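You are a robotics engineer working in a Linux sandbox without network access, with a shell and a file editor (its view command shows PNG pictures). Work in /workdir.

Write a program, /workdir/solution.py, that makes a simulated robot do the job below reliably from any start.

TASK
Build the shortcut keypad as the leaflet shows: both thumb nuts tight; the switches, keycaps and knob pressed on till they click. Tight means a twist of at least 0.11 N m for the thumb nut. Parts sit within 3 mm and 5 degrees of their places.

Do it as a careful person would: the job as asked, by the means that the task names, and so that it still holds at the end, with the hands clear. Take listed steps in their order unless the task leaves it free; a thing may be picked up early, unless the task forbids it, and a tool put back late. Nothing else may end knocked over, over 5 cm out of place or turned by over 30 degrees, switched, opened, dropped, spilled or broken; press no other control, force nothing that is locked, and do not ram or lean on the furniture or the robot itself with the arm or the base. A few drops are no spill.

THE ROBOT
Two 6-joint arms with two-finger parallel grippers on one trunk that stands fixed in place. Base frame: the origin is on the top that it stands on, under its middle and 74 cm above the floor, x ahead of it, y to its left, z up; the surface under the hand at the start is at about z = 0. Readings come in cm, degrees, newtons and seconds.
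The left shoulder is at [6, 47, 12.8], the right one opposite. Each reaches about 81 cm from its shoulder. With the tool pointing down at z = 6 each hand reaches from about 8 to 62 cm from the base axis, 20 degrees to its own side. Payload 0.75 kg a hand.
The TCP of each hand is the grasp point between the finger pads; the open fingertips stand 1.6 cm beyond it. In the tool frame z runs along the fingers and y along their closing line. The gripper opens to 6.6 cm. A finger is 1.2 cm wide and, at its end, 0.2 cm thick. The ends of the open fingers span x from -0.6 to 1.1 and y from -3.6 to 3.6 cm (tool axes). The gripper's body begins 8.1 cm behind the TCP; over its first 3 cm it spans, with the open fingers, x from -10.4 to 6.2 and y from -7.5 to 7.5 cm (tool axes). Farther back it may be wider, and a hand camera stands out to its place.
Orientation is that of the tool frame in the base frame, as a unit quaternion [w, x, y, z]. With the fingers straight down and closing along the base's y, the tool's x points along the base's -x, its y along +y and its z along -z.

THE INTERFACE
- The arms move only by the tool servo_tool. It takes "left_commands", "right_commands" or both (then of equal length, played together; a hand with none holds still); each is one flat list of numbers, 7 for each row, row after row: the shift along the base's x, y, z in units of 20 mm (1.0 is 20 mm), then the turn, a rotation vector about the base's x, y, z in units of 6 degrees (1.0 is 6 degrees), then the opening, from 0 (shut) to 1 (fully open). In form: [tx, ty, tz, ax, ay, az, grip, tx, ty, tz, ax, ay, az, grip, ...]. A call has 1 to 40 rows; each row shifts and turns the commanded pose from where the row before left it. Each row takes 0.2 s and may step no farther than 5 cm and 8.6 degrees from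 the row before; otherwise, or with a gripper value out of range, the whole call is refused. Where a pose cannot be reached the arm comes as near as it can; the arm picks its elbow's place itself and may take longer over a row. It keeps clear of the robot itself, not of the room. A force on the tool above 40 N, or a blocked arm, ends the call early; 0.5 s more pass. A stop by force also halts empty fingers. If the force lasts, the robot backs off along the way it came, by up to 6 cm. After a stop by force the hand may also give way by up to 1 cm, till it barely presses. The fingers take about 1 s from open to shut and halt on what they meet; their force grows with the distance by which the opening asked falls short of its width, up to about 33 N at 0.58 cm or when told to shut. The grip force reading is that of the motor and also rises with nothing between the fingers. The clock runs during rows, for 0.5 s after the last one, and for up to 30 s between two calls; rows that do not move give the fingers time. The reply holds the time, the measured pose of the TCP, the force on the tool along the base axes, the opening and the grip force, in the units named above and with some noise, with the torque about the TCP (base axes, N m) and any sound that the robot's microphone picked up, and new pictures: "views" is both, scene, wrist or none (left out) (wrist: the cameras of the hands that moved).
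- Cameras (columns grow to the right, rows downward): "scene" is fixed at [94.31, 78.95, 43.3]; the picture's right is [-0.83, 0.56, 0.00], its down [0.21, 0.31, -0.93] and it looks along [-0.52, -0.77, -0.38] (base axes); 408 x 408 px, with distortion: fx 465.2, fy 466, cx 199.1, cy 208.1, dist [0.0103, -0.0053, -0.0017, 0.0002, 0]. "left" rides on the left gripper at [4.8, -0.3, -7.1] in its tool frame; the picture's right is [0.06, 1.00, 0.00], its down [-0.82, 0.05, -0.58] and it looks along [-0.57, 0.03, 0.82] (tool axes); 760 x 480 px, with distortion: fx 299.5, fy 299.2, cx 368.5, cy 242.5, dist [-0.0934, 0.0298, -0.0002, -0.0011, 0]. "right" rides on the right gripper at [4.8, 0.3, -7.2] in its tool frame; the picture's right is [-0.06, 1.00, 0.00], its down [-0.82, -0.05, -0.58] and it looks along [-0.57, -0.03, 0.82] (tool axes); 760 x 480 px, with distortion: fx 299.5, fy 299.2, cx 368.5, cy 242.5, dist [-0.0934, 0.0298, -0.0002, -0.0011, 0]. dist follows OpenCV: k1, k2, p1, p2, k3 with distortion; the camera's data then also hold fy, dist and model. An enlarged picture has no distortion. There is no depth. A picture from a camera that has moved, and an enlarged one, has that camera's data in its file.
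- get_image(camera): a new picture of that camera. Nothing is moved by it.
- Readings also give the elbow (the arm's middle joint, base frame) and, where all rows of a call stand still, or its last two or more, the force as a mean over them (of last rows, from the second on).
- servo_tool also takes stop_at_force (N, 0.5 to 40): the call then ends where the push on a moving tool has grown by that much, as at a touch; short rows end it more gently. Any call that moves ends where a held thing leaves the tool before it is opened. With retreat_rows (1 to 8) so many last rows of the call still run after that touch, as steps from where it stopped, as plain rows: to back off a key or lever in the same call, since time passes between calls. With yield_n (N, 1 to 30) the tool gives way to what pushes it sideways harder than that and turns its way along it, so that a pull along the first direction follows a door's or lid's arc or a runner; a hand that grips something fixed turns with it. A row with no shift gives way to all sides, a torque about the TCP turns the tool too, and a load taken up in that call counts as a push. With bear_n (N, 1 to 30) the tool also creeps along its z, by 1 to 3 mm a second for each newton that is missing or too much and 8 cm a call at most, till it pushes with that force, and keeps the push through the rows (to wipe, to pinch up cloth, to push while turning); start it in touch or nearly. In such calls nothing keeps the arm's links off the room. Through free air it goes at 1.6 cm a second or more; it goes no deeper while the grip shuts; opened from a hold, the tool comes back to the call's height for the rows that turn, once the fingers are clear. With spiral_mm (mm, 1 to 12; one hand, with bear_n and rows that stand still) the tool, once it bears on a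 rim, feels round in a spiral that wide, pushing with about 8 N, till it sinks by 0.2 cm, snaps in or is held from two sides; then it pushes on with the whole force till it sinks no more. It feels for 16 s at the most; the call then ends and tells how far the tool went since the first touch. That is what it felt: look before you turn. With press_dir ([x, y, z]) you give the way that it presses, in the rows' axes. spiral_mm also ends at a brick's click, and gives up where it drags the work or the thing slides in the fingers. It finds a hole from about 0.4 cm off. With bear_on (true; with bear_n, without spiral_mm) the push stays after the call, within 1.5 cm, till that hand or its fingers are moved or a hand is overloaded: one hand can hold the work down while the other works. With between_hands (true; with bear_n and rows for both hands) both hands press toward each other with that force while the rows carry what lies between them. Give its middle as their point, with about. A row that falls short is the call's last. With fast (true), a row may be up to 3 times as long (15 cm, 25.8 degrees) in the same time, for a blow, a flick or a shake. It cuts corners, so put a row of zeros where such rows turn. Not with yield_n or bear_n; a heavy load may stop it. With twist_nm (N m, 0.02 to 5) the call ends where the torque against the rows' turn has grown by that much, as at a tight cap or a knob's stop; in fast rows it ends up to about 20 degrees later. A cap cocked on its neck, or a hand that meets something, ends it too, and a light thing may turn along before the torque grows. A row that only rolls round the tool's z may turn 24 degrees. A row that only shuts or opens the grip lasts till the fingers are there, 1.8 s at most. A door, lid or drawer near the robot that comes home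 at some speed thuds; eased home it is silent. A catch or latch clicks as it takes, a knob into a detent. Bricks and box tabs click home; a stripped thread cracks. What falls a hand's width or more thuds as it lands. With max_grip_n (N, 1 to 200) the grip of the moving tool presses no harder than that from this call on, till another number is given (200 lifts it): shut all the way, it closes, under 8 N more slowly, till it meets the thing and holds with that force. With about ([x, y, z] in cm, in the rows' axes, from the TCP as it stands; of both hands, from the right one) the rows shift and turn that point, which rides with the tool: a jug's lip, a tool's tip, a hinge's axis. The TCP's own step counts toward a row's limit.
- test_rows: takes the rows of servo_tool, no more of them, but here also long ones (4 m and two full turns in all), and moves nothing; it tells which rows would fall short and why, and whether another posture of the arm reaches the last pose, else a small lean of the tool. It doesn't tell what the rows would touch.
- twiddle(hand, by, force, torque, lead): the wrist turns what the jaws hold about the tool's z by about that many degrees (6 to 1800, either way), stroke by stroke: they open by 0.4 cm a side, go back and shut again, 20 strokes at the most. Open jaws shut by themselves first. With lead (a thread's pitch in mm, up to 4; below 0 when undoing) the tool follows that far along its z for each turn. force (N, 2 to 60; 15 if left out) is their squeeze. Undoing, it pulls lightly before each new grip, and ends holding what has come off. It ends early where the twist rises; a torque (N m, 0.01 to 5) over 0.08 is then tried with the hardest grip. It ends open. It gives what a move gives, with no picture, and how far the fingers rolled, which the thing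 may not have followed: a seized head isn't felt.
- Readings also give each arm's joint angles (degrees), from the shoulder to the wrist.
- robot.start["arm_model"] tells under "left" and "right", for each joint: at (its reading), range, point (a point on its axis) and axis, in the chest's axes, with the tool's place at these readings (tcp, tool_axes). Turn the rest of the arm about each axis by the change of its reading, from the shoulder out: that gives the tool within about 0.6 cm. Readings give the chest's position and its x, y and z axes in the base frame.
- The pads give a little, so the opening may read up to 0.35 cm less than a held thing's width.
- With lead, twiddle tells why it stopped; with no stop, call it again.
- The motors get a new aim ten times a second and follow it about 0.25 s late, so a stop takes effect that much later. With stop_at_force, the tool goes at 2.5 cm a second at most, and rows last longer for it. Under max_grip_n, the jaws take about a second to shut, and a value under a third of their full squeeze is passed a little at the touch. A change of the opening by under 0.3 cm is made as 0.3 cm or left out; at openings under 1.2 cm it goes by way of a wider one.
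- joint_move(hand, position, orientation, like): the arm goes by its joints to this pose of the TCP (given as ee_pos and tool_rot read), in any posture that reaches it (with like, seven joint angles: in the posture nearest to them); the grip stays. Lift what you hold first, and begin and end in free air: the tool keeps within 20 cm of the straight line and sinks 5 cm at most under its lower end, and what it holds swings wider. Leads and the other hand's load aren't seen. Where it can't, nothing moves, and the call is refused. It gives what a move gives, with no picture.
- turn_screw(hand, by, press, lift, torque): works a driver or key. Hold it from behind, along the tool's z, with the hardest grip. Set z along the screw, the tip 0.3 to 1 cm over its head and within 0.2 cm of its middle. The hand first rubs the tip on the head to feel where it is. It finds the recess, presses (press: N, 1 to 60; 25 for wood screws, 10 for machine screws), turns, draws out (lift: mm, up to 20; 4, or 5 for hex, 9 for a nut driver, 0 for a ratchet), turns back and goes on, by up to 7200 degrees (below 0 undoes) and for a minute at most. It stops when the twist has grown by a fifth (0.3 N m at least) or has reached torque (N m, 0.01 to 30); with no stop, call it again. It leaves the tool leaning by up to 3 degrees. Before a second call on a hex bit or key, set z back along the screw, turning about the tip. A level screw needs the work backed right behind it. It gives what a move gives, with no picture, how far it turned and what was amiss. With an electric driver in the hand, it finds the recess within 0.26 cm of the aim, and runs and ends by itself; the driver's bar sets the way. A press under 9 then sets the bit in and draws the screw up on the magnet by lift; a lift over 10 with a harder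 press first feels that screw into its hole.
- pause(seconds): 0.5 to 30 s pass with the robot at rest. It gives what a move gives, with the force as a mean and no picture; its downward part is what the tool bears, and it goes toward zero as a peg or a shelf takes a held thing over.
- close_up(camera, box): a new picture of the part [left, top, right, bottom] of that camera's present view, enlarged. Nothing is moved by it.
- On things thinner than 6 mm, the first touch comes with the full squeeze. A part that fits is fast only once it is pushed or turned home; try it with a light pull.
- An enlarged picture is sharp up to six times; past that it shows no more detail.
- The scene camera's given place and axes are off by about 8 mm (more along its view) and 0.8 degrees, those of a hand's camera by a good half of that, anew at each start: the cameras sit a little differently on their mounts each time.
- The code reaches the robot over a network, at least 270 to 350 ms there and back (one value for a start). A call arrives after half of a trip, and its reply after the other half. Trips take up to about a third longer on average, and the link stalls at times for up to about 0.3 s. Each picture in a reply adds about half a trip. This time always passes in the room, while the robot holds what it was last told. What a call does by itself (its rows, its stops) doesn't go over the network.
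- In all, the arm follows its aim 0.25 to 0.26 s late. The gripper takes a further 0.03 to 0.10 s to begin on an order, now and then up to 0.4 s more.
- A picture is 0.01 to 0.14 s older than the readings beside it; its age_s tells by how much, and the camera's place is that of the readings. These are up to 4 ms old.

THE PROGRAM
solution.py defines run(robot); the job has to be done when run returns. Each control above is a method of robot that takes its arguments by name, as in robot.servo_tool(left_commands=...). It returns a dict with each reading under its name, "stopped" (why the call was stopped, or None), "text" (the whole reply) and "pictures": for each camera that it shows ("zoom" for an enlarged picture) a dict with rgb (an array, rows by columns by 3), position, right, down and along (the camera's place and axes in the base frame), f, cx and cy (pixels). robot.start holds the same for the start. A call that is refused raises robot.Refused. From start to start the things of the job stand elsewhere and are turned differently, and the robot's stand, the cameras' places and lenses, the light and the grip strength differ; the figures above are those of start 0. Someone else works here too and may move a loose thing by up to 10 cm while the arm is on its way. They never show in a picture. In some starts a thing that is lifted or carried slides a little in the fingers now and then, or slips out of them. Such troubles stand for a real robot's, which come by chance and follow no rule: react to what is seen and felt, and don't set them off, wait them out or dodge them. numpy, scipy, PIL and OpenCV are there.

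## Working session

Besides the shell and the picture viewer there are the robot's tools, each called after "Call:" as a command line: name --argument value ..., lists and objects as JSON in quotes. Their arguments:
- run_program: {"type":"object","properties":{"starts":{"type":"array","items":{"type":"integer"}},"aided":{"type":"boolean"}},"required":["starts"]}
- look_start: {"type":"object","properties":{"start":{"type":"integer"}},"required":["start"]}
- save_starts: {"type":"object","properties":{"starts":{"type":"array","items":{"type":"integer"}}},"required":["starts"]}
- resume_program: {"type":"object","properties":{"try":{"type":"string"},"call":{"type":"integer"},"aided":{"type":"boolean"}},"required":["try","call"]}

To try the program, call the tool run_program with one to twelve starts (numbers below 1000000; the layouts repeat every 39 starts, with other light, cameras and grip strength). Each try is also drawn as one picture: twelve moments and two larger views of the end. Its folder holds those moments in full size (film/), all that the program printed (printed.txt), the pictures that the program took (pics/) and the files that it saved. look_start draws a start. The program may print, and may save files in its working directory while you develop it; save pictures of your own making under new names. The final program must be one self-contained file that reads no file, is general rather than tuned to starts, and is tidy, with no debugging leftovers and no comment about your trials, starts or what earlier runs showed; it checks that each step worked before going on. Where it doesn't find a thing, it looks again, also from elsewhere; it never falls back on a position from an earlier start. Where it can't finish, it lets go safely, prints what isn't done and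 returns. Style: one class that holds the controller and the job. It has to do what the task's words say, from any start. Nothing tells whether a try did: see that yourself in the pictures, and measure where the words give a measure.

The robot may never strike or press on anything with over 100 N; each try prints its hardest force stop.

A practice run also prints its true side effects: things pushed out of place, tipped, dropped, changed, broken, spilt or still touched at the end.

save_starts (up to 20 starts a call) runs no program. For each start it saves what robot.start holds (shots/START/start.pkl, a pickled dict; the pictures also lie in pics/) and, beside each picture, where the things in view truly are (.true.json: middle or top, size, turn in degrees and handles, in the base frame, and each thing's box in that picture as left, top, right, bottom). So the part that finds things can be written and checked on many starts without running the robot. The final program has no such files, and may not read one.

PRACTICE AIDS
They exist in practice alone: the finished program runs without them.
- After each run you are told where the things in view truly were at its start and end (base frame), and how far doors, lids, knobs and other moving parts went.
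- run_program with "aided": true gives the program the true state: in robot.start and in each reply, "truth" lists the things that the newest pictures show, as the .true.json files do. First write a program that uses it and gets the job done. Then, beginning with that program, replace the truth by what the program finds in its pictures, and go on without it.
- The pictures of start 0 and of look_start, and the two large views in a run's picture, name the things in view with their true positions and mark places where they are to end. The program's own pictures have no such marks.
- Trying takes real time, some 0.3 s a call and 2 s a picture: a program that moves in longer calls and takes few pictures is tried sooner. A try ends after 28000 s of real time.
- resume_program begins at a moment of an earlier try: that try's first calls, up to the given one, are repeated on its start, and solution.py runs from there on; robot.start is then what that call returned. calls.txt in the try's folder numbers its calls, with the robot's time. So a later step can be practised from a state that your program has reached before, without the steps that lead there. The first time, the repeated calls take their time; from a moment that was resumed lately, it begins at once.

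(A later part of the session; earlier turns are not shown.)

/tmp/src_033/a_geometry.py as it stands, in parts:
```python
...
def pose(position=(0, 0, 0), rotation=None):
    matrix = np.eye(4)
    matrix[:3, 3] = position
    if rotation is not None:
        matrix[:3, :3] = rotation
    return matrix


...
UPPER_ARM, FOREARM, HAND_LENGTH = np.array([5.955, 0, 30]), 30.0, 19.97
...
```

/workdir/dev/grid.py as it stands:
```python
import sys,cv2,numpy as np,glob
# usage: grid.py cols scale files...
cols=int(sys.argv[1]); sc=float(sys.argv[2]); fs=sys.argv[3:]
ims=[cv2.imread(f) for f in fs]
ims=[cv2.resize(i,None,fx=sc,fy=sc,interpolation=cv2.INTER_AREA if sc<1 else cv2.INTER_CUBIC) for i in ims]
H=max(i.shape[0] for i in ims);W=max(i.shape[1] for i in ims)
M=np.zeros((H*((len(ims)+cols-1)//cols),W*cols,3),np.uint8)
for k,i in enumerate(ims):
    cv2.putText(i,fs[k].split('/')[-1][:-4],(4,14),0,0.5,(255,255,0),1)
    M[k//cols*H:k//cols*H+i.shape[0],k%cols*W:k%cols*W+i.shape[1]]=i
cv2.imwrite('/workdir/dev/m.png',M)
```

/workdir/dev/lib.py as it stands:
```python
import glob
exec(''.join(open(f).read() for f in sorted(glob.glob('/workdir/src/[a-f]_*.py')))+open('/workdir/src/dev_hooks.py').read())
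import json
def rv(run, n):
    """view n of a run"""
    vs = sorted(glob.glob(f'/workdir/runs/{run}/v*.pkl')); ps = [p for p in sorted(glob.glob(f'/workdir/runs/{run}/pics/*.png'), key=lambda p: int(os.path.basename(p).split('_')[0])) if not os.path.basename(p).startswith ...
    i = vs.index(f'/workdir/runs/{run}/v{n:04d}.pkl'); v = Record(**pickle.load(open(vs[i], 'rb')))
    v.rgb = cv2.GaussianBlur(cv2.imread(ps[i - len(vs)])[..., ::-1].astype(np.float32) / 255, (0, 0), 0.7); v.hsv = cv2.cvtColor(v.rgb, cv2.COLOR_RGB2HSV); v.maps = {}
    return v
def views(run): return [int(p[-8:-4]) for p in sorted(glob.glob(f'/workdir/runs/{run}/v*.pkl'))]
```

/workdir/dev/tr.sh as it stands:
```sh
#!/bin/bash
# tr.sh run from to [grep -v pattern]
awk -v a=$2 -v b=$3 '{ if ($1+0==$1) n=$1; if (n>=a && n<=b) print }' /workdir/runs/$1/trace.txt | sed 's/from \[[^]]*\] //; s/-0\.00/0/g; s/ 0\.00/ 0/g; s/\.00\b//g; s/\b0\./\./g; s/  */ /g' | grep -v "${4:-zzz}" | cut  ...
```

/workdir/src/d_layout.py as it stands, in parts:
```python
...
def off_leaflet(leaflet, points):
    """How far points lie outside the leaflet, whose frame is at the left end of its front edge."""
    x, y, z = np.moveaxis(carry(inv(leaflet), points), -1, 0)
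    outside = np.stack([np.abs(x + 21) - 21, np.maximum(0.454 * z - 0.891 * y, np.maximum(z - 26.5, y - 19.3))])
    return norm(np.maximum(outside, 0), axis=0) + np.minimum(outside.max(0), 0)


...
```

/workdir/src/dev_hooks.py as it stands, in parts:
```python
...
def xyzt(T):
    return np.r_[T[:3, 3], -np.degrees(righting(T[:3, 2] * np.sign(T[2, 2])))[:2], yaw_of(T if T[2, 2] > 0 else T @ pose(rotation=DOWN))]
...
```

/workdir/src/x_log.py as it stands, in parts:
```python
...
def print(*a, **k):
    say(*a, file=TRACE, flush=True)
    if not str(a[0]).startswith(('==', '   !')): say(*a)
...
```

```bash
cd /workdir; cat src/dev_hooks.py src/x_log.py; grep -v '^ *$' runs/037_start59/printed.txt | cut -c1-200 | tail -30; echo; grep -v '^ *$' runs/037_start53/printed.txt | cut -c1-200 | tail -30
```

```text
# ================= development only
import pickle, time, os, copy, traceback
np.set_printoptions(precision=2, suppress=True, linewidth=220)
LOG = []
STATES = {}
VIEWS = []
def draw(v, *fits, scale=1):
    im = cv2.resize((v.rgb[..., ::-1] * 255).astype(np.uint8), None, fx=scale, fy=scale, interpolation=cv2.INTER_CUBIC)
    for f in fits:
        s = f.samples
        if s is None: continue
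        for p, g in zip(s.at, s.good):
            cv2.circle(im, tuple((((p + .5) * scale - .5) * 16).round().astype(int)), 14, (0, 255, 255) if g else (0, 0, 255), -1, cv2.LINE_AA, 4)
    return im
def shot(v, tag, *fits):
    n = len(LOG)
    cv2.imwrite(f'v{n:03d}_{tag}.jpg', draw(v, *fits), [1, 92])
    d = {k: x for k, x in vars(v).items() if k not in ('rgb', 'hsv', 'maps', 'arm')}
    d.update(rgb=cv2.imencode('.png', (v.rgb * 255).round().astype(np.uint8))[1], arm=copy.deepcopy(v.arm), fits=[(f.pose, getattr(f, 'place', None)) for f in fits])
    pickle.dump(d, open(f'v{n:03d}_{tag}.pkl', 'wb'))
def load_view(path):
    d = pickle.load(open(path, 'rb')); v = Record(**d); v.rgb = cv2.imdecode(d['rgb'], 1).astype(np.float32) / 255
    v.hsv = cv2.cvtColor(v.rgb, cv2.COLOR_RGB2HSV); v.maps = {}
    return v
def six(T):
    return np.r_[T[:3, 3], np.degrees(turn_of(T[:3, :3]))]
def xyzt(T):
    return np.r_[T[:3, 3], -np.degrees(righting(T[:3, 2] * np.sign(T[2, 2])))[:2], yaw_of(T if T[2, 2] > 0 else T @ pose(rotation=DOWN))]
def dsix(A, B):
    return np.r_[B[:3, 3] - A[:3, 3], np.degrees(turn_of(B[:3, :3] @ A[:3, :3].T))]
class Spy:
    def __init__(s, robot): s.r = robot; s.start = robot.start; s.Refused = robot.Refused; s.truth = robot.start.get('truth')
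    def __getattr__(s, name):
        def f(**k):
            r = getattr(s.r, name)(**k)
            LOG.append((name, k, {a: b for a, b in r.items() if a != 'pictures'}))
            if r.get('truth') and r.get('pictures'): s.truth = r['truth']
            if name not in ('get_image', 'close_up'):
                extra = {a: b for a, b in r.items() if not a.startswith(('left_', 'right_', 'chest')) and a not in ('t', 'text', 'pictures', 'truth', 'stopped', 'stops so far') and 'mean force' not in a and 'joints allow' not in a}
                if extra or r['stopped']: print('   !', len(LOG), name, r['t'], r['stopped'], extra)
            return r
        return f
def things(truth):
    T = {}
    for t in (truth['things'] if isinstance(truth, dict) else truth): T.setdefault(t['name'], []).append(t)
    return T
def save_state(b, tag=''):
    print('== state', len(LOG), tag, 't', b.reply['t'])
    pickle.dump((len(LOG), {k: ({a: c for a, c in v.items() if a != 'pictures'} if k == 'reply' else v) for k, v in vars(b).items() if k not in ("robot", "probes", "survey", "mount")}), open(f'state{len(LOG):03d}.pkl', 'wb'))
def load_state(robot, path):
    b = KeypadBuilder.__new__(KeypadBuilder); n, d = pickle.load(open(path, 'rb')); b.stage = None; b.upset, b.vacant, b.mirages = set(), [], []; vars(b).update(d); b.robot = robot
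    LOG.extend([None] * n)
    return b
def run(robot):
    try: experiment(Spy(robot))
    except Exception: traceback.print_exc(file=__import__('sys').stdout)
    pickle.dump(LOG, open('log.pkl', 'wb'))

# ================= tracing wrapper
TRUE = dict(case='keypad case', weight='brass weight', board='keypad board', plate='switch plate', nut='thumb nut', switch='key switch',
            knob='volume knob', leaflet='leaflet', tray='tray', **{c: c + ' keycap' for c in KEYS})
def name_of(shape):
    return next((n if isinstance(n, str) else '%s@%d' % n for n, s in SHAPES.items() if s is shape), 'jaws')
def fmt(a): return '[' + ' '.join('%.2f' % x for x in np.ravel(a)) + ']'
DEPTH = [0]; KNOWN = {}; FITS = []; CUR = {}
def flush_view():
    if CUR.get('view') is not None:
        v, n = CUR['view'], CUR['n']
        cv2.imwrite(f'v{n:04d}.jpg', draw(v, *FITS), [1, 85])
        d = {k: x for k, x in vars(v).items() if k not in ('rgb', 'hsv', 'maps', 'arm')}
        d.update(arm=CUR['arm'], pic=n, fits=[(f.name, f.pose, f.guess) for f in FITS])
        pickle.dump(d, open(f'v{n:04d}.pkl', 'wb'))
    FITS.clear(); CUR.clear()
TRACE = open('trace.txt', 'w'); say = print
def print(*a, **k):
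    say(*a, file=TRACE, flush=True)
    if not str(a[0]).startswith(('==', '   !')): say(*a)
def out(b, *a): say('%4d %6.1f' % (len(LOG), b.reply['t']), ' ' * DEPTH[0], *a, file=TRACE, flush=True)
def brief(x):
    if isinstance(x, Record): return getattr(x, 'name', 'view')
    if isinstance(x, np.ndarray): return fmt(xyzt(x)) if x.shape == (4, 4) else fmt(x) if x.size < 7 else str(x.shape)
    if isinstance(x, (list, tuple)): return '(' + ','.join(brief(y) for y in x) + ')' if len(x) < 4 and not any(isinstance(y, (list, tuple)) for y in x) else '..'
    return '%.2f' % x if isinstance(x, float) else str(x)
def traced(name, result=False):
    f = getattr(KeypadBuilder, name)
    def g(b, *a, **k):
        if not result: out(b, name, *map(brief, a))
        DEPTH[0] += 1
        try: r = f(b, *a, **k)
        finally: DEPTH[0] -= 1
        if result: out(b, name, *map(brief, a), '->', brief(r))
        return r
    setattr(KeypadBuilder, name, g)
for _n in 'survey square_up find_part pick bring_case shift_case lay_in press_on screw_on start_nut set_down recover lower_on press_with_tips snug_up release tumble'.split(): traced(_n)
for _n in 'find_large find_leaflet spot_part choose_grasp is_seated stroke_for is_centred study'.split(): traced(_n, True)
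def truth_near(b, name, place):
    if not b.robot.truth: return ''
    name = name.split('@')[0] if isinstance(name, str) else name[0]
    KNOWN.update(things(b.robot.truth))
    c = [t for n, ts in KNOWN.items() if n.endswith(TRUE.get(name, '?')) for t in ts]
    if not c: return ''
    p = carry(place, (-21, 9.65, 0)) if name == 'leaflet' else place[:3, 3]
    t = min(c, key=lambda t: norm(np.subtract(t['centre'][:2], p[:2])))
    return f"true {t['centre']} {t['yaw']} {t['tilt']} d {fmt(p[:2] - t['centre'][:2])}"
def hook():
    K = KeypadBuilder; look, locate, level, move, settle, roll, refit, mount, clasp = K.look, K.locate, K.level, K.move, K.settle, K.roll, K.refit_load, K.mount, K.clasp
    fit0 = fit
    def fit1(view, group, guess, *a, **k):
        f = fit0(view, group, guess, *a, **k); f.name = '+'.join(name_of(s) for s, _ in group[:3]); f.guess = guess
        if view is CUR.get('view') and not (len(a) == 5 and a[3] == (8, 5, 3, 2.5, 2)): FITS.append(f)
        return f
    globals()['fit'] = fit1
    def look1(b, arm, *a, **k):
        flush_view(); v = look(b, arm, *a, **k); CUR.update(view=v, n=len(LOG), arm=copy.deepcopy(arm)); return v
    def locate1(b, view, group, guess, *a, **k):
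        f = locate(view, group, guess, *a, **k)
        if FITS and view is CUR.get('view'): FITS[-1] = f
        if f.share < .3 and f.name != 'case' and len(FITS) > 2: return f
        if '@' in f.name and f.share < .65: return f
        out(b, '. fit', f.name, fmt(xyzt(f.place)), 'from', fmt(xyzt(guess)[[0, 1, 2, 5]]), 'share %.2f n %d' % (f.share, f.count), truth_near(b, name_of(group[0][0]), f.place)); return f
    def level1(b, view, *a, **k):
        f = level(b, view, *a, **k)
        if f.levelled: out(b, '.   level', fmt(xyzt(f.place)), 'twist', fmt(np.degrees(view.arm.twist)), 'lift %.2f' % view.arm.lift)
        return f
    def refit1(b, view, slack):
        r = refit(b, view, slack); f = FITS[-1]; l = view.arm.load
        out(b, '. held', l.name, r, 'share %.2f n %d' % (f.share, f.count), 'moved', fmt(six(inv(f.guess) @ f.pose)), 'at', fmt(xyzt(b.tool(view.arm) @ l.at)), truth_near(b, l.name, b.tool(view.arm) @ l.at)); return r
    ERR = []
    def move1(b, arm, *goals, **k):
        move(b, arm, *goals, **k); e = dsix(goals[-1], b.tool(arm))
        if ERR: ERR.append(e)
        else: out(b, '> mv', arm.name[0], fmt(xyzt(goals[-1])), 'err', fmt(e), 'F', b.reply[arm.name + '_contact_force'], 'sp %.1f' % b.spare(arm, goals[-1]),
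                  *(['load z %.2f' % (b.tool(arm) @ arm.load.at)[2, 3]] if arm.load else []))
    def settle1(b, arm, goal, *a, **k):
        ERR[:] = [dsix(goal, b.tool(arm))]
        try: ok = settle(b, arm, goal, *a, **k)
        finally: es = ERR[:]; ERR.clear()
        out(b, '> st', arm.name[0], fmt(xyzt(goal)), ok, ' '.join('(%.1f %.1f %.1f %.1f)' % tuple(e[[0, 1, 2, 5]] * [10, 10, 10, 1]) for e in es[1:]), 'F', b.reply[arm.name + '_contact_force'], 'sp %.1f' % b.spare(arm, goal)); return ok
    def roll1(b, arm, angle, *a, **k):
        r = roll(b, arm, angle, *a, **k)
        out(b, '> roll', '%.0f %.1f' % (angle, r), fmt(xyzt(b.tool(arm))), 'twist %.3f' % b.twist(arm), 'F', b.reply[arm.name + '_contact_force'], 'op', b.opening(arm), b.started); return r
    def clasp1(b, arm, name, place):
        try: clasp(b, arm, name, place)
        finally: out(b, 'clasp', name, b.opening(arm), 'F', b.reply[arm.name + '_contact_force'])
    def mount1(b, *step):
        if len(b.mounted) >= STOP_AFTER: raise SystemExit
        save_state(b, 'before %s %d' % (step[0], len(b.mounted))); mount(b, *step)
    K.look, K.locate, K.level, K.move, K.settle, K.roll, K.refit_load, K.mount, K.clasp = look1, locate1, level1, move1, settle1, roll1, refit1, mount1, clasp1
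hook()
TRAYS = {}
STOP_AFTER = 99; RESUME = None
def experiment(robot):
    if robot.truth: KNOWN.update(things(robot.truth))
    b = load_state(robot, RESUME) if RESUME else KeypadBuilder(robot)
    if RESUME: b.survey = lambda: None; done = list(b.mounted); m = b.mount; b.mount = lambda *s: None if s in done else m(*s)
    try: b.build()
    except SystemExit: pass
    finally: flush_view()
    save_state(b, 'end'); print('mounted', len(b.mounted), 'cpu %.0f' % time.process_time())
Setback with the red keycap: the left hand was stopped (stopped in row 12 (left hand): the held thing left the tool; the commanded pose is now the measured one).
Setback with the red keycap: the fingers do not get down beside the red keycap.
Setback with the red keycap: the fingers do not get down beside the red keycap.
Setback with the red keycap: the red keycap will not stand upright.
Setback with the red keycap: the red keycap will not stand upright.
Setback with the red keycap: the red keycap will not stand upright.
Setback with the red keycap: the red keycap will not stand upright.
Setback with the red keycap: the red keycap will not stand upright.
Setback with the red keycap: the red keycap will not stand upright.
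Setback with the red keycap: the red keycap will not stand upright.
Setback with the red keycap: the red keycap will not stand upright.
Setback with the red keycap: the red keycap will not stand upright.
Stopped, as the red keycap could not be mounted. Not mounted: red keycap, yellow keycap, green keycap, blue keycap, knob.
mounted 9 cpu 315

Setback with the brass weight: the brass weight is not in its place.
Setback with the thumb nut: the thumb nut has not caught on its stud.
Setback with the thumb nut: the fingers do not get down beside the thumb nut.
Setback with the thumb nut: the fingers do not get down beside the thumb nut.
Setback with the thumb nut: the thumb nut will not stand upright.
Setback with the thumb nut: the thumb nut will not stand upright.
Setback with the thumb nut: the thumb nut will not stand upright.
Setback with the thumb nut: the thumb nut will not stand upright.
Setback with the thumb nut: the thumb nut will not stand upright.
Setback with the thumb nut: the thumb nut will not stand upright.
Setback with the thumb nut: the thumb nut will not stand upright.
Setback with the thumb nut: the thumb nut will not stand upright.
Setback with the thumb nut: the thumb nut will not stand upright.
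Stopped, as the thumb nut could not be mounted. Not mounted: thumb nut, thumb nut, key switch, key switch, key switch, key switch, red keycap, yellow keycap, green keycap, blue keycap, knob.
mounted 3 cpu 234
```

```bash
cd /workdir; grep -n "Setback\|== state" runs/037_start53/trace.txt | head -12; grep -n "start_nut" runs/037_start53/trace.txt | head -3
```

```text
48:== state 15 before weight 0 t 50.6
119:Setback with the brass weight: the brass weight is not in its place.
156:== state 87 before board 1 t 202.8
210:== state 116 before plate 2 t 264.5
264:== state 143 before nut 3 t 326.1
322:Setback with the thumb nut: the thumb nut has not caught on its stud.
371:Setback with the thumb nut: the fingers do not get down beside the thumb nut.
412:Setback with the thumb nut: the fingers do not get down beside the thumb nut.
704:Setback with the thumb nut: the thumb nut will not stand upright.
984:Setback with the thumb nut: the thumb nut will not stand upright.
1269:Setback with the thumb nut: the thumb nut will not stand upright.
1559:Setback with the thumb nut: the thumb nut will not stand upright.
267: 143  326.1   start_nut (8.60,0.50) None
327: 178  388.0   start_nut (8.60,0.50) None
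377: 192  427.6   start_nut (8.60,0.50) None
```

```bash
cd /workdir; W=230 dev/tr.sh 037_start53 143 215 | head -160
```

```text
 143 326.1 . fit case [39.98 -3.31 .02 -.04 .01 80.46] share .25 n 3 true [40.1, -2.9, 1.6] 81.0 0 d [-.12 -.41]
 143 326.1 . fit plate [40.08 -2.89 1.73 -.03 -.29 80.48] share .99 n 284 true [40.1, -3.0, 2.0] 81.0 0 d [-.02 .11]
 143 326.1 is_seated right plate [0 0 0 0 0 0] 1.80 -> True
== state 143 before nut 3 t 326.1
 143 326.1 bring_case 1
 143 326.1 screw_on (8.60,.50)
 143 326.1 start_nut (8.60,.50) None
 143 326.1 find_part left nut
 144 332.9 > mv r [42.33 -36 16.60 0 0 0] err [.03 .04 .70 .68 -.60 .28] F [-1.3, -.2, -1.0] sp 14.5
 145 337.7 > mv l [50.95 21.63 16.39 -20 0 90] err [-.13 -.03 -.16 .22 .31 .02] F [-7.9, 2.9, -4.1] sp 5.8
 146 337.7 . fit tray [50.79 23.54 .12 -.86 .62 86] share .99 n 161 true [50.9, 23.8, .6] 86.0 0 d [-.11 -.26]
 146 337.7 . level [50.96 23.78 0 0 0 86] twist [2.34 .30 -1.93] lift -.27
 146 337.7 . fit nut [56.15 22.91 .44 0 -.01 86] share 1 n 23 true [56.1, 22.9, 1.1] 86.0 0 d [.05 .01]
 146 337.7 . fit nut [55.68 16.44 .43 0 -.02 86] share 1 n 26 true [55.6, 16.4, 1.1] 86.0 0 d [.08 .04]
 146 337.7 . fit nut [50.41 21.69 .44 .01 .01 86] share .54 n 14 true [56.1, 22.9, 1.1] 86.0 0 d [-5.69 -1.21]
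 146 337.7 . fit nut [49.67 16.80 .43 -.02 .01 86] share .62 n 16 true [55.6, 16.4, 1.1] 86.0 0 d [-5.93 .40]
 146 337.7 . fit nut [50.77 26.13 .44 .01 .02 86] share .42 n 11 true [56.1, 22.9, 1.1] 86.0 0 d [-5.33 3.23]
 146 337.7 . fit nut [50.91 31.61 .46 -.01 0 86] share .42 n 11 true [56.1, 22.9, 1.1] 86.0 0 d [-5.19 8.71]
 146 337.7 spot_part view nut [50.96 23.78 .45] 22 -> [56.14 22.91 .45 0 0 86]
 146 337.7 choose_grasp left nut [56.14 22.91 .45 0 0 86] ([41 5.69 3 0 0 80.40],[41 5.69 6 0 0 80.40]) -> ([56.14 22.91 .45 0 0 86],[.66 0 2 0 12 0])
 146 337.7 pick left nut [56.14 22.91 .45 0 0 86] [.66 0 2 0 12 0]
 147 341.5 > mv l [56.19 23.56 7.45 -11.97 .84 86] err [-.09 -.05 -.06 -.02 .13 .12] F [.3, .4, .4] sp 3.4
 148 341.5 . fit tray [50.99 23.70 -.05 .17 -.02 86.27] share .81 n 74 true [50.9, 23.8, .6] 86.0 0 d [.09 -.10]
 148 341.5 . level [50.99 23.68 0 0 0 86.27] twist [2.18 .24 -1.93] lift -.22
 148 341.5 . fit nut [56.17 22.92 .42 .02 .02 86.27] share 1 n 26 true [56.1, 22.9, 1.1] 86.0 0 d [.07 .02]
 149 341.5 . fit nut [56.14 22.97 .34 .06 .02 86.27] share .93 n 137 true [56.1, 22.9, 1.1] 86.0 0 d [.04 .07]
 150 345.5 > mv l [56.19 23.63 4.34 -11.97 .78 86.27] err [-.01 .05 -.16 -.12 .10 .18] F [-8.3, 2.1, -1.9] sp 4.2
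 151 345.5 . fit nut [56.18 22.99 .32 .03 .02 86.27] share 1 n 26 true [56.1, 22.9, 1.1] 86.0 0 d [.08 .09]
 152 345.5 . fit nut [56.16 23.01 .28 .08 .02 86.27] share .95 n 144 true [56.1, 22.9, 1.1] 86.0 0 d [.06 .11]
 153 348.9 > mv l [56.20 23.67 2.28 -11.97 .78 86.27] err [-.04 .03 -.01 -.03 .19 .34] F [2.5, -.7, 3.8] sp 4.6
 153 348.9 > st l [56.20 23.67 2.28 -11.97 .78 86.27] True F [2.5, -.7, 3.8] sp 4.6
 154 350.6 clasp nut 2.38 F [-7.9, 3.1, 3.6]
 155 353.1 > mv l [56.20 23.67 6.78 -11.97 .78 86.27] err [.07 .02 -.90 .31 .64 .14] F [10.5, -3.4, .9] sp 3.6 load z 4.01
 156 353.1 . held nut True share .98 n 110 moved [0 .01 0 -.02 -.01 0] at [56.20 23.03 4.01 .26 .38 86.31] true [56.1, 22.9, 4.8] 86.0 0 d [.10 .13]
 157 358.4 > mv l [41.12 6.35 7.87 -11.76 2.23 80.52] err [-.10 .04 .14 .16 .02 0] F [-7.2, 5.9, -2.8] sp 6.0 load z 6.14
 158 358.4 . held nut True share .98 n 109 moved [.01 .01 0 -.01 -.01 0] at [40.89 5.74 6.14 .17 0 80.39] true [40.9, 5.6, 7.0] 80.0 0 d [-.01 .14]
 159 358.4 . fit case+plate [40.19 -2.89 -.09 -.09 .04 81.23] share 1 n 97 true [40.1, -2.9, 1.6] 81.0 0 d [.09 .01]
 159 358.4 . level [40.19 -2.88 0 0 0 81.23] twist [2.26 .29 -1.93] lift -.12
 160 362.0 > mv l [41.13 6.36 6.17 -11.80 2.08 81.35] err [0 -.02 -.11 .18 -.06 -.26] F [.8, -.6, -1.6] sp 6.5 load z 4.18
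 161 362.0 . held nut True share .96 n 107 moved [.01 0 0 -.01 -.01 0] at [41 5.70 4.18 .19 -.07 80.97] true [41.0, 5.6, 5.0] 80.0 0 d [0 .10]
 162 362.0 . fit case+plate [40.24 -2.90 -.02 -.01 .01 81.31] share 1 n 90 true [40.1, -2.9, 1.6] 81.0 0 d [.14 0]
 162 362.0 . level [40.24 -2.90 0 0 0 81.31] twist [2.28 .29 -1.93] lift -.10
 162 362.0 lower_on left [8.60 .50 0 0 0 0]
 164 367.4 > st l [41.17 6.32 5.47 -11.81 2.07 81.43] True (-.7 1.0 .6 -.0) (-.0 -.4 .7 -.0) F [3.4, -3.5, -.1] sp 6.6
 165 369.8 > mv l [41.17 6.32 4.47 -11.81 2.07 81.43] err [.10 -.17 .54 -.56 -.20 .16] F [4.4, -2.8, 12.8] sp 6.8 load z 3.14
 166 371.9 > mv l [41.17 6.32 6.07 -11.81 2.07 81.43] err [.09 -.13 .15 -.21 -.06 .23] F [7.0, -6.8, 1.2] sp 6.5 load z 4.35
 167 371.9 . held nut True share .98 n 110 moved [0 0 0 -.01 -.01 0] at [41.14 5.54 4.35 -.20 -.07 81.53] true [41.1, 5.4, 5.1] 81.0 0 d [.04 .14]
 168 371.9 . fit case+plate [40.26 -2.91 .03 .05 0 81.29] share 1 n 94 true [40.1, -3.0, 1.6] 81.0 0 d [.16 .09]
 168 371.9 . level [40.26 -2.92 0 0 0 81.29] twist [2.25 .26 -1.93] lift -.14
 170 377.4 > st l [41.19 6.30 5.47 -11.82 2.09 81.41] True (-.5 .3 -.8 -.1) (-.3 .5 -.5 .1) F [2.0, -2.6, -.5] sp 6.6
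 171 379.5 > mv l [41.19 6.30 4.47 -11.82 2.09 81.41] err [.05 -.05 .43 -.18 -.16 .25] F [2.3, .1, 12.3] sp 6.8 load z 3.03
 172 379.5 . held nut True share .92 n 104 moved [.01 0 0 -.01 -.01 0] at [41.12 5.61 3.03 -.17 -.17 81.54] true [41.1, 5.5, 3.9] 81.0 2 d [.02 .11]
 173 379.5 . fit case+plate [40.30 -2.92 -.04 -.04 .01 81.29] share 1 n 85 true [40.1, -3.0, 1.6] 81.0 0 d [.20 .08]
 173 379.5 . level [40.30 -2.91 0 0 0 81.29] twist [2.28 .28 -1.93] lift -.10
 173 379.5 is_centred left [8.60 .50 0 0 0 0] -> True
 173 379.5 release left 4
 175 384.7 > mv l [41.24 6.25 8.55 -11.96 1.85 81.73] err [.01 .03 -.02 -.02 -.15 .09] F [-.4, 1.4, -2.2] sp 5.8
 176 384.7 . fit case+plate [40.25 -2.93 .01 0 0 80.92] share 1 n 113 true [40.2, -3.0, 1.6] 80.0 0 d [.05 .07]
 176 384.7 . level [40.25 -2.93 0 0 0 80.92] twist [2.28 .28 -1.93] lift -.11
 177 384.7 . fit nut [41.13 6.32 3.11 -.68 .02 80.92] share .07 n 10 true [45.3, 2.8, 1.4] -112.0 131 d [-4.17 3.52]
 177 384.7 is_seated left nut [8.60 .50 0 0 0 0] 2.93 -> False
Setback with the thumb nut: the thumb nut has not caught on its stud.
 177 384.7 recover
 178 388.0 > mv l [41.25 6.28 10 -11.98 1.68 81.80] err [.05 -.09 .12 -.11 -.40 -.04] F [7.1, -7.0, .8] sp 5.4
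 178 388.0 bring_case 1
 178 388.0 screw_on (8.60,.50)
 178 388.0 start_nut (8.60,.50) None
 178 388.0 find_part left nut
 179 391.4 > mv l [41.11 3.50 16.39 -20 0 90] err [.12 -.14 .22 -.29 -.32 .15] F [1.8, -1.2, .2] sp 3.8
 180 391.4 . fit nut [26 1.46 .20 0 -.01 86.27] share .81 n 17 true [45.3, 2.8, 1.4] -112.0 131 d [-19.30 -1.34]
 180 391.4 . fit nut@90 [26.36 1.40 .14 -.01 0 152.68] share 1 n 25 true [45.3, 2.8, 1.4] -112.0 131 d [-18.94 -1.40]
 180 391.4 . fit nut@90 [26.21 1.43 .17 .01 -.01 -158.33] share .83 n 19 true [45.3, 2.8, 1.4] -112.0 131 d [-19.09 -1.37]
 180 391.4 . fit nut@90 [26.36 1.40 .14 -.01 0 -27.32] share 1 n 25 true [45.3, 2.8, 1.4] -112.0 131 d [-18.94 -1.40]
 180 391.4 . fit nut@90 [26.21 1.43 .17 .01 -.01 21.67] share .83 n 19 true [45.3, 2.8, 1.4] -112.0 131 d [-19.09 -1.37]
 180 391.4 . fit nut@180 [25.80 1.46 .23 .01 -.01 86.27] share .90 n 19 true [45.3, 2.8, 1.4] -112.0 131 d [-19.50 -1.34]
 180 391.4 . fit nut [45.09 2.73 .22 0 .01 86.27] share .90 n 18 true [45.3, 2.8, 1.4] -112.0 131 d [-.21 -.07]
 180 391.4 . fit nut@180 [45.16 2.73 .23 0 .01 86.27] share .90 n 18 true [45.3, 2.8, 1.4] -112.0 131 d [-.14 -.07]
 180 391.4 . fit nut [29.43 19.57 .17 .01 .02 86.27] share .73 n 19 true [45.3, 2.8, 1.4] -112.0 131 d [-15.87 16.77]
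 180 391.4 . fit nut@90 [29.19 19.30 .14 -.01 0 84.91] share .65 n 17 true [45.3, 2.8, 1.4] -112.0 131 d [-16.11 16.50]
 180 391.4 . fit nut@90 [29.45 19.37 .12 .01 .01 150.07] share .77 n 20 true [45.3, 2.8, 1.4] -112.0 131 d [-15.85 16.57]
 180 391.4 . fit nut@90 [29.35 19.32 .12 .04 -.04 -161.99] share .74 n 20 true [45.3, 2.8, 1.4] -112.0 131 d [-15.95 16.52]
 180 391.4 . fit nut@90 [29.19 19.30 .14 -.01 0 -95.09] share .65 n 17 true [45.3, 2.8, 1.4] -112.0 131 d [-16.11 16.50]
 180 391.4 . fit nut@90 [29.45 19.37 .12 .01 .01 -29.93] share .77 n 20 true [45.3, 2.8, 1.4] -112.0 131 d [-15.85 16.57]
 180 391.4 . fit nut@90 [29.35 19.32 .12 .04 -.04 18.01] share .74 n 20 true [45.3, 2.8, 1.4] -112.0 131 d [-15.95 16.52]
 180 391.4 . fit nut@180 [29.27 19.77 .22 0 .01 86.27] share .69 n 18 true [45.3, 2.8, 1.4] -112.0 131 d [-16.03 16.97]
 180 391.4 . fit nut [50.37 21.56 .24 -.01 0 86.27] share .38 n 10 true [55.6, 16.4, 1.1] 86.0 0 d [-5.23 5.16]
 180 391.4 . fit nut [50.02 16.71 .24 -.01 0 86.27] share .42 n 11 true [55.6, 16.4, 1.1] 86.0 0 d [-5.58 .31]
 180 391.4 spot_part view nut [41.11 5.64 .20] 22 -> [45.12 2.73 0 0 0 86.27]
 180 391.4 choose_grasp left nut [45.12 2.73 0 0 0 86.27] () -> ([45.12 2.73 0 0 0 176.27],[.66 0 2 0 12 0])
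 ! 182 servo_tool 404.8 None {'the left forearm leant on something, up to 4 N': ''}
 182 404.8 > mv l [44.47 2.78 6 -.78 -11.97 176.27] err [-.12 .04 -.20 .34 .29 .05] F [-7.4, 8.3, -2.5] sp 2.1
 183 404.8 . fit tray [50.98 23.56 -.01 .05 .03 86.03] share 1 n 26 true [50.9, 23.8, .6] 86.0 0 d [.08 -.24]
 183 404.8 . fit case+plate [40.11 -2.86 -.35 -.06 -.08 80.45] share .78 n 154 true [40.2, -3.0, 1.6] 80.0 0 d [-.09 .14]
 183 404.8 . level [40.10 -2.85 0 0 0 80.45] twist [2.26 .38 -1.93] lift .24
 183 404.8 . fit nut [45.09 2.84 .04 .01 0 86.27] share .77 n 17 true [45.3, 2.8, 1.4] -112.0 131 d [-.21 .04]
 183 404.8 . fit nut@90 [45.16 2.93 .03 .03 -.01 26.67] share .66 n 21 true [45.3, 2.8, 1.4] -112.0 131 d [-.14 .13]
 183 404.8 . fit nut@180 [45.06 2.80 .02 .01 0 86.27] share .68 n 15 true [45.3, 2.8, 1.4] -112.0 131 d [-.24 0]
 183 404.8 spot_part view nut [45.12 2.73 0] 2.50 -> [45.09 2.84 0 0 0 86.27]
 184 404.8 . fit nut [45.08 2.88 .31 -.62 -.74 86.27] share .87 n 130 true [45.3, 2.8, 1.4] -112.0 131 d [-.22 .08]
 184 404.8 study left nut [45.12 2.73 0 0 0 86.27] [0 0 0] -> ..
 184 404.8 tumble left (nut,180) [45.08 2.88 .31 0 0 86.27]
 184 404.8 pick left (nut,180) [45.08 2.88 .31 0 0 176.27] [.13 0 1.98 0 18 180]
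 ! 185 servo_tool 416.3 None {'the left forearm leant on something, up to 6 N': ''}
 185 416.3 > mv l [44.94 2.89 7.29 -1.17 -17.96 -3.73] err [-.11 -.17 -.25 .22 .15 -.42] F [4.9, -6.8, .7] sp 2.2
 186 416.3 . fit tray [51 23.92 .03 -.09 .07 85.79] share 1 n 28 true [50.9, 23.8, .6] 86.0 0 d [.10 .12]
 186 416.3 . fit case+plate [40.12 -2.84 .05 .50 .79 80.72] share .91 n 194 true [40.2, -3.0, 1.6] 80.0 0 d [-.08 .16]
 186 416.3 . level [40.22 -2.90 0 0 0 80.72] twist [2.53 -.51 -1.91] lift .20
 188 421.3 > mv l [45.08 2.79 4.31 -1.17 -17.96 -3.73] err [-.16 -.10 -.09 .06 .29 -.12] F [-5.7, 6.8, -1.6] sp 1.8
 ! 191 servo_tool 424.9 None {'the left forearm leant on something, up to 11 N': ''}
 191 424.9 > mv l [45.09 2.88 2.31 -1.17 -17.96 -3.73] err [-.08 -.32 .67 -.49 -.15 -.45] F [-1.2, .3, 4.5] sp 1.5
Setback with the thumb nut: the fingers do not get down beside the thumb nut.
 191 424.9 recover
 ! 192 servo_tool 427.6 None {'the left forearm leant on something, up to 11 N': ''}
 192 427.6 > mv l [45.01 2.56 10 -1.79 -18.11 -4.11] err [.06 -.09 -.30 .10 .11 .13] F [9.1, -11.2, 1.2] sp 2.2
 192 427.6 bring_case 1
 192 427.6 screw_on (8.60,.50)
 192 427.6 start_nut (8.60,.50) None
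 192 427.6 find_part left nut
 193 431.3 > mv l [37.87 5.50 16.60 0 0 -20] err [-.01 -.18 -.01 -.14 -.24 .12] F [7.5, -8.3, 3.4] sp 1.8
 194 431.3 . fit nut [45.32 2.52 .18 0 0 86.27] share 1 n 17 true [45.3, 2.8, 1.4] -112.0 131 d [.02 -.28]
 194 431.3 . fit nut@90 [45.35 2.58 .19 .01 .01 150.08] share .83 n 15 true [45.3, 2.8, 1.4] -112.0 131 d [.05 -.22]
 194 431.3 . fit nut@90 [45.36 2.60 .21 -.02 .03 -162.13] share .95 n 20 true [45.3, 2.8, 1.4] -112.0 131 d [.06 -.20]
 194 431.3 . fit nut@90 [45.35 2.58 .19 .01 .01 -29.92] share .83 n 15 true [45.3, 2.8, 1.4] -112.0 131 d [.05 -.22]
 194 431.3 . fit nut@90 [45.36 2.60 .21 -.02 .03 17.87] share .95 n 20 true [45.3, 2.8, 1.4] -112.0 131 d [.06 -.20]
 194 431.3 . fit nut@180 [45.53 2.46 .22 0 0 86.27] share .89 n 16 true [45.3, 2.8, 1.4] -112.0 131 d [.23 -.34]
 194 431.3 . fit nut [27.94 -6.89 .19 0 0 86.27] share .55 n 12 true [45.3, 2.8, 1.4] -112.0 131 d [-17.36 -9.69]
 194 431.3 . fit nut@90 [41.94 1.60 .19 -.01 0 85.77] share .80 n 4 true [45.3, 2.8, 1.4] -112.0 131 d [-3.36 -1.20]
 194 431.3 . fit nut@90 [41.94 1.60 .19 -.01 0 -94.23] share .80 n 4 true [45.3, 2.8, 1.4] -112.0 131 d [-3.36 -1.20]
 194 431.3 . fit nut [27.09 -9.24 .19 0 -.01 86.27] share .38 n 8 true [45.3, 2.8, 1.4] -112.0 131 d [-18.21 -12.04]
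 194 431.3 spot_part view nut [45.08 2.88 .20] 22 -> [45.46 2.56 0 0 0 86.27]
 194 431.3 choose_grasp left nut [45.46 2.56 0 0 0 86.27] () -> ([45.46 2.56 0 0 0 176.27],[.66 0 2 0 12 0])
 ! 195 servo_tool 440.5 None {'the left forearm leant on something, up to 9 N': ''}
 195 440.5 > mv l [44.81 2.61 6 -.78 -11.97 176.27] err [.17 .26 .54 -.23 -.17 .38] F [3.1, -2.9, .9] sp 1.8
 196 440.5 . fit tray [50.99 23.69 0 0 .01 86.20] share 1 n 27 true [50.9, 23.8, .6] 86.0 0 d [.09 -.11]
 196 440.5 . fit case+plate [40.16 -2.93 .06 -.49 -.71 80.32] share .76 n 158 true [40.2, -3.0, 1.6] 80.0 0 d [-.04 .07]
 196 440.5 . level [40.08 -2.88 0 0 0 80.32] twist [2.31 .32 -1.93] lift .13
 196 440.5 . fit nut [45.07 2.79 .01 .01 0 86.27] share .68 n 15 true [45.3, 2.8, 1.4] -112.0 131 d [-.23 -.01]
 196 440.5 . fit nut@90 [45.17 2.89 .01 .02 0 -155.05] share .66 n 21 true [45.3, 2.8, 1.4] -112.0 131 d [-.13 .09]
 196 440.5 . fit nut@90 [45.17 2.89 .01 .02 0 24.96] share .66 n 21 true [45.3, 2.8, 1.4] -112.0 131 d [-.13 .09]
 196 440.5 . fit nut@180 [45.02 2.75 .01 .01 -.01 86.27] share .68 n 15 true [45.3, 2.8, 1.4] -112.0 131 d [-.28 -.05]
 196 440.5 spot_part view nut [45.46 2.56 0] 2.50 -> [45.07 2.79 0 0 0 86.27]
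 197 440.5 . fit nut [45.08 2.81 .27 -.36 -.76 86.27] share .83 n 126 true [45.3, 2.8, 1.4] -112.0 131 d [-.22 .01]
 197 440.5 study left nut [45.46 2.56 0 0 0 86.27] [0 0 0] -> ..
 197 440.5 tumble left (nut,180) [45.08 2.81 .27 0 0 86.27]
 197 440.5 pick left (nut,180) [45.08 2.81 .27 0 0 146.27] [.13 0 1.98 0 18 180]
 ! 198 servo_tool 451.3 None {'the left forearm leant on something, up to 8 N': ''}
 198 451.3 > mv l [44.97 2.89 7.25 -10 -14.97 -33.73] err [-.06 -.13 .25 -.26 -.25 -.20] F [2.2, -1.5, -.1] sp 4.3
 199 451.3 . fit tray [51.02 23.81 .02 -.04 0 86.13] share .96 n 54 true [50.9, 23.8, .6] 86.0 0 d [.12 .01]
 199 451.3 . level [51.02 23.81 0 0 0 86.13] twist [2.33 .36 -1.93] lift .10
 201 455.1 > mv l [45.18 2.83 4.31 -10 -14.97 -33.73] err [-.17 -.03 -.15 .12 .27 .21] F [-4.0, 3.7, -1.5] sp 3.9
 204 458.6 > mv l [45.16 2.82 2.31 -10 -14.97 -33.73] err [.34 -.11 .86 -.76 -.66 .09] F [1.5, -.9, 10.9] sp 3.5
Setback with the thumb nut: the fingers do not get down beside the thumb nut.
 204 458.6 recover
 205 461.4 > mv l [45.50 2.71 10 -10.73 -15.65 -33.60] err [-.13 .08 .03 .30 .14 -.08] F [-3.9, 4.0, -1.8] sp 3.9
 205 461.4 bring_case 1
 205 461.4 screw_on (8.60,.50)
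 205 461.4 start_nut (8.60,.50) None
 205 461.4 find_part left nut
 206 465.2 > mv l [37.88 5.44 16.60 0 0 -20] err [-.04 -.12 .17 -.02 -.17 -.12] F [-7.4, 8.6, -5.0] sp 1.8
 207 465.2 . fit nut [45.12 2.83 .15 0 -.01 86.27] share 1 n 16 true [45.4, 2.7, .7] -123.0 180 d [-.28 .13]
```

```bash
cd /workdir; for r in 033 036 037; do for d in runs/${r}_*; do n=$(grep -c "leant\|brush\|touched" $d/trace.txt); [ $n -gt 0 ] && echo "$d $n" && grep -h "leant\|brush\|touched" $d/trace.txt | cut -c1-170 | head -5; done; done; cd dev; python3 grid.py 2 0.8 ../runs/037_start53/v0183.jpg ../runs/037_start53/v0184.jpg ../runs/037_start53/v0194.jpg ../runs/037_start53/v0172.jpg
```

```text
runs/037_start53 8
   ! 182 servo_tool 404.8 None {'the left forearm leant on something, up to 4 N': ''}
   ! 185 servo_tool 416.3 None {'the left forearm leant on something, up to 6 N': ''}
   ! 191 servo_tool 424.9 None {'the left forearm leant on something, up to 11 N': ''}
   ! 192 servo_tool 427.6 None {'the left forearm leant on something, up to 11 N': ''}
   ! 195 servo_tool 440.5 None {'the left forearm leant on something, up to 9 N': ''}
```

View /workdir/dev/m.png

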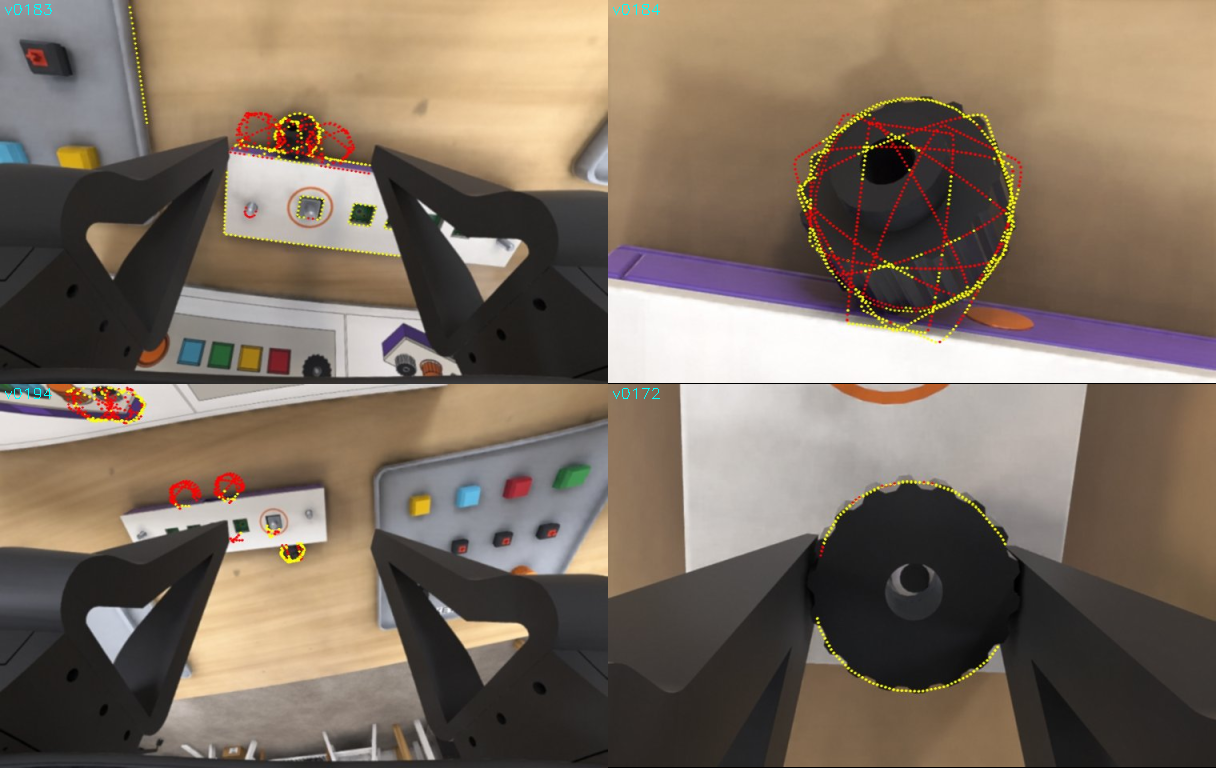

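```bash
cd /workdir; grep -n "leant" runs/037_start53/trace.txt | cut -c1-150; W=200 dev/tr.sh 037_start53 0 15 | grep -i leaflet; cat > dev/t70.py <<'EOF'
from lib import *
import sys
run=sys.argv[1]
L=pickle.load(open(f'/workdir/runs/{run}/log.pkl','rb'))
st=sorted(glob.glob(f'/workdir/runs/{run}/state*.pkl'))[0]
n,d=pickle.load(open(st,'rb'))
leaf=d['leaflet']; arm=d['arms']['left']
print('leaflet',xyzt(leaf))
for i in range(int(sys.argv[2]),int(sys.argv[3])):
    name,k,r=L[i-1]
    if name!='servo_tool': continue
    w,x,y,z=r['left_tool_rot']; T=pose(r['left_ee_pos'],Rotation.from_quat([x,y,z,w]).as_matrix())
    wrist=T[:3,3]-HAND_LENGTH*T[:3,2]
    el=np.array(r['left_elbow'])
    links=np.linspace(el,wrist,11)
    print(i,T[:3,3],'elbow',el,'wrist',wrist,'gaps',off_leaflet(leaf,links),[a for a in r if 'leant' in a])
for name,k,r in L:
    if r.get('truth'):
        for t in (r['truth']['things'] if isinstance(r['truth'],dict) else r['truth']):
            KN=globals().setdefault('KN',{}); KN[t['name']]=t
for n,t in KN.items(): print(n,t.get('centre'),t.get('size'),t.get('yaw'))
EOF
cd dev; python3 t70.py 037_start53 178 206; ls ../runs/037_start53 | grep -v '^v[0-9]\|^state'
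```

```text
350:   ! 182 servo_tool 404.8 None {'the left forearm leant on something, up to 4 N': ''}
363:   ! 185 servo_tool 416.3 None {'the left forearm leant on something, up to 6 N': ''}
369:   ! 191 servo_tool 424.9 None {'the left forearm leant on something, up to 11 N': ''}
373:   ! 192 servo_tool 427.6 None {'the left forearm leant on something, up to 11 N': ''}
392:   ! 195 servo_tool 440.5 None {'the left forearm leant on something, up to 9 N': ''}
406:   ! 198 servo_tool 451.3 None {'the left forearm leant on something, up to 8 N': ''}
443:   ! 211 servo_tool 480.3 None {'the left forearm leant on something, up to 4 N': ''}
450:   ! 214 servo_tool 485.2 None {'the left forearm leant on something, up to 7 N': ''}
 12 41.1 . fit leaflet [33.89 19.41 0 .25 -.09 80.37] share .97 n 111 true [21.2, .3, 13.3] 80.0 0 d [-.33 .02]
 12 41.1 . fit leaflet [32.48 11.06 0 .01 -.03 80.39] share .67 n 59 true [21.2, .3, 13.3] 80.0 0 d [-1.74 -8.33]
 12 41.1 . fit leaflet [34.97 25.78 0 -.09 .02 80.41] share .56 n 69 true [21.2, .3, 13.3] 80.0 0 d [.76 6.38]
 12 41.1 . fit leaflet [31.07 2.73 0 0 0 80.40] share .62 n 42 true [21.2, .3, 13.3] 80.0 0 d [-3.14 -16.67]
 12 41.1 find_leaflet -> [33.89 19.41 0 0 0 80.37]
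leaflet [33.89 19.41  0.   -0.   -0.   80.37]
178 [41.3   6.19 10.23] elbow [21.19 31.91 34.6 ] wrist [42.12 10.97 29.6 ] gaps [13.02 11.39  9.81  9.85 10.9  12.41 14.23 16.15 18.08 20.   21.92] []
179 [41.23  3.36 16.72] elbow [20.4  32.32 35.4 ] wrist [41.38 10.82 35.24] gaps [13.74 12.43 11.26 10.25 11.44 13.18 15.23 17.39 19.55 21.7  23.86] []
181 [44.31  2.68  7.58] elbow [22.1  26.8  29.21] wrist [40.81  3.47 27.22] gaps [ 5.96  4.97  5.76  7.5   9.4  11.3  13.21 15.11 17.01 18.91 20.81] []
182 [44.35  2.82  5.91] elbow [22.21 26.7  28.99] wrist [40.82  3.43 25.56] gaps [ 5.79  4.87  5.61  7.29  9.11 10.94 12.77 14.59 16.42 18.24 20.07] ['the left forearm leant on something, up to 4 N']
185 [44.83  2.72  6.8 ] elbow [21.2  27.11 30.4 ] wrist [39.19  3.49 25.94] gaps [ 6.71  4.87  5.16  6.69  8.42 10.15 11.88 13.61 15.34 17.07 18.8 ] ['the left forearm leant on something, up to 6 N']
188 [44.92  2.69  4.02] elbow [21.69 26.6  29.42] wrist [39.59  3.32 23.25] gaps [ 5.83  4.42  4.96  6.48  8.12  9.76 11.4  13.04 14.68 16.32 17.96] []
191 [45.01  2.56  2.78] elbow [21.78 26.5  29.1 ] wrist [39.53  3.41 21.96] gaps [ 5.6   4.29  4.78  6.25  7.83  9.41 10.99 12.57 14.15 15.73 17.31] ['the left forearm leant on something, up to 11 N']
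192 [45.07  2.47  9.5 ] elbow [21.41 27.   30.13] wrist [39.62  3.27 28.7 ] gaps [ 6.5   4.84  5.52  7.25  9.14 11.02 12.91 14.8  16.69 18.58 20.47] ['the left forearm leant on something, up to 11 N']
193 [37.86  5.32 16.39] elbow [20.08 29.19 33.29] wrist [38.58  5.77 36.34] gaps [ 9.99  8.87  8.11  7.97  9.97 12.08 14.2  16.31 18.42 20.53 22.65] []
195 [44.98  2.87  6.34] elbow [22.6  26.6  28.51] wrist [41.53  3.5  26.  ] gaps [ 5.57  5.02  5.88  7.63  9.52 11.41 13.31 15.2  17.09 18.99 20.88] ['the left forearm leant on something, up to 9 N']
198 [44.91  2.76  7.36] elbow [21.11 29.09 32.5 ] wrist [40.08  6.71 26.33] gaps [ 9.53  7.7   6.61  7.45  8.96 10.68 12.4  14.12 15.84 17.57 19.29] ['the left forearm leant on something, up to 8 N']
201 [45.01  2.8   4.06] elbow [21.69 28.62 31.49] wrist [40.34  6.61 23.1 ] gaps [ 8.62  6.64  6.32  7.11  8.54 10.13 11.71 13.3  14.88 16.47 18.06] []
204 [45.5   2.71  3.07] elbow [21.89 28.5  31.2 ] wrist [40.51  6.81 21.97] gaps [ 8.39  6.38  6.28  7.04  8.42  9.96 11.5  13.04 14.58 16.12 17.66] []
205 [45.37  2.79  9.93] elbow [21.1  29.41 32.8 ] wrist [40.44  6.8  28.86] gaps [ 9.96  8.28  7.05  7.99  9.59 11.45 13.3  15.16 17.02 18.87 20.73] []
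keypad case [40.0, -2.9, 1.6] [20.4, 5.4, 3.2] 82.0
brass weight [40.0, -2.9, 1.0] [11.0, 1.6, 1.0] 82.0
keypad board [40.0, -2.8, 2.3] [19.2, 4.4, 2.1] 82.0
switch plate [39.9, -2.9, 2.0] [20.4, 5.4, 0.5] 82.0
thumb nut [55.8, 22.3, 1.1] [2.5, 2.5, 1.4] -112.0
key switch [50.8, 31.2, 1.2] [1.6, 1.6, 1.5] 86.0
red keycap [44.7, 26.7, 1.0] [1.8, 1.8, 1.2] 86.0
yellow keycap [43.9, 16.7, 1.0] [1.8, 1.8, 1.2] 86.0
green keycap [45.1, 31.7, 1.0] [1.8, 1.8, 1.2] 86.0
blue keycap [44.3, 21.7, 1.0] [1.8, 1.8, 1.2] 86.0
volume knob [56.7, 29.8, 1.3] [2.4, 2.4, 1.7] 86.0
yellow t-shirt [32.9, 45.2, 3.1] None None
keypad board tray [50.7, -30.4, 0.7] [24.0, 22.0, 1.3] 79.0
keypad switch tray [51.1, 23.7, 0.6] [24.0, 22.0, 1.2] 86.0
leaflet [21.1, 0.2, 13.3] [42.0, 19.3, 26.5] 81.0
calls.txt
film
film.png
log.pkl
pics
printed.txt
solution.py
trace.txt
```

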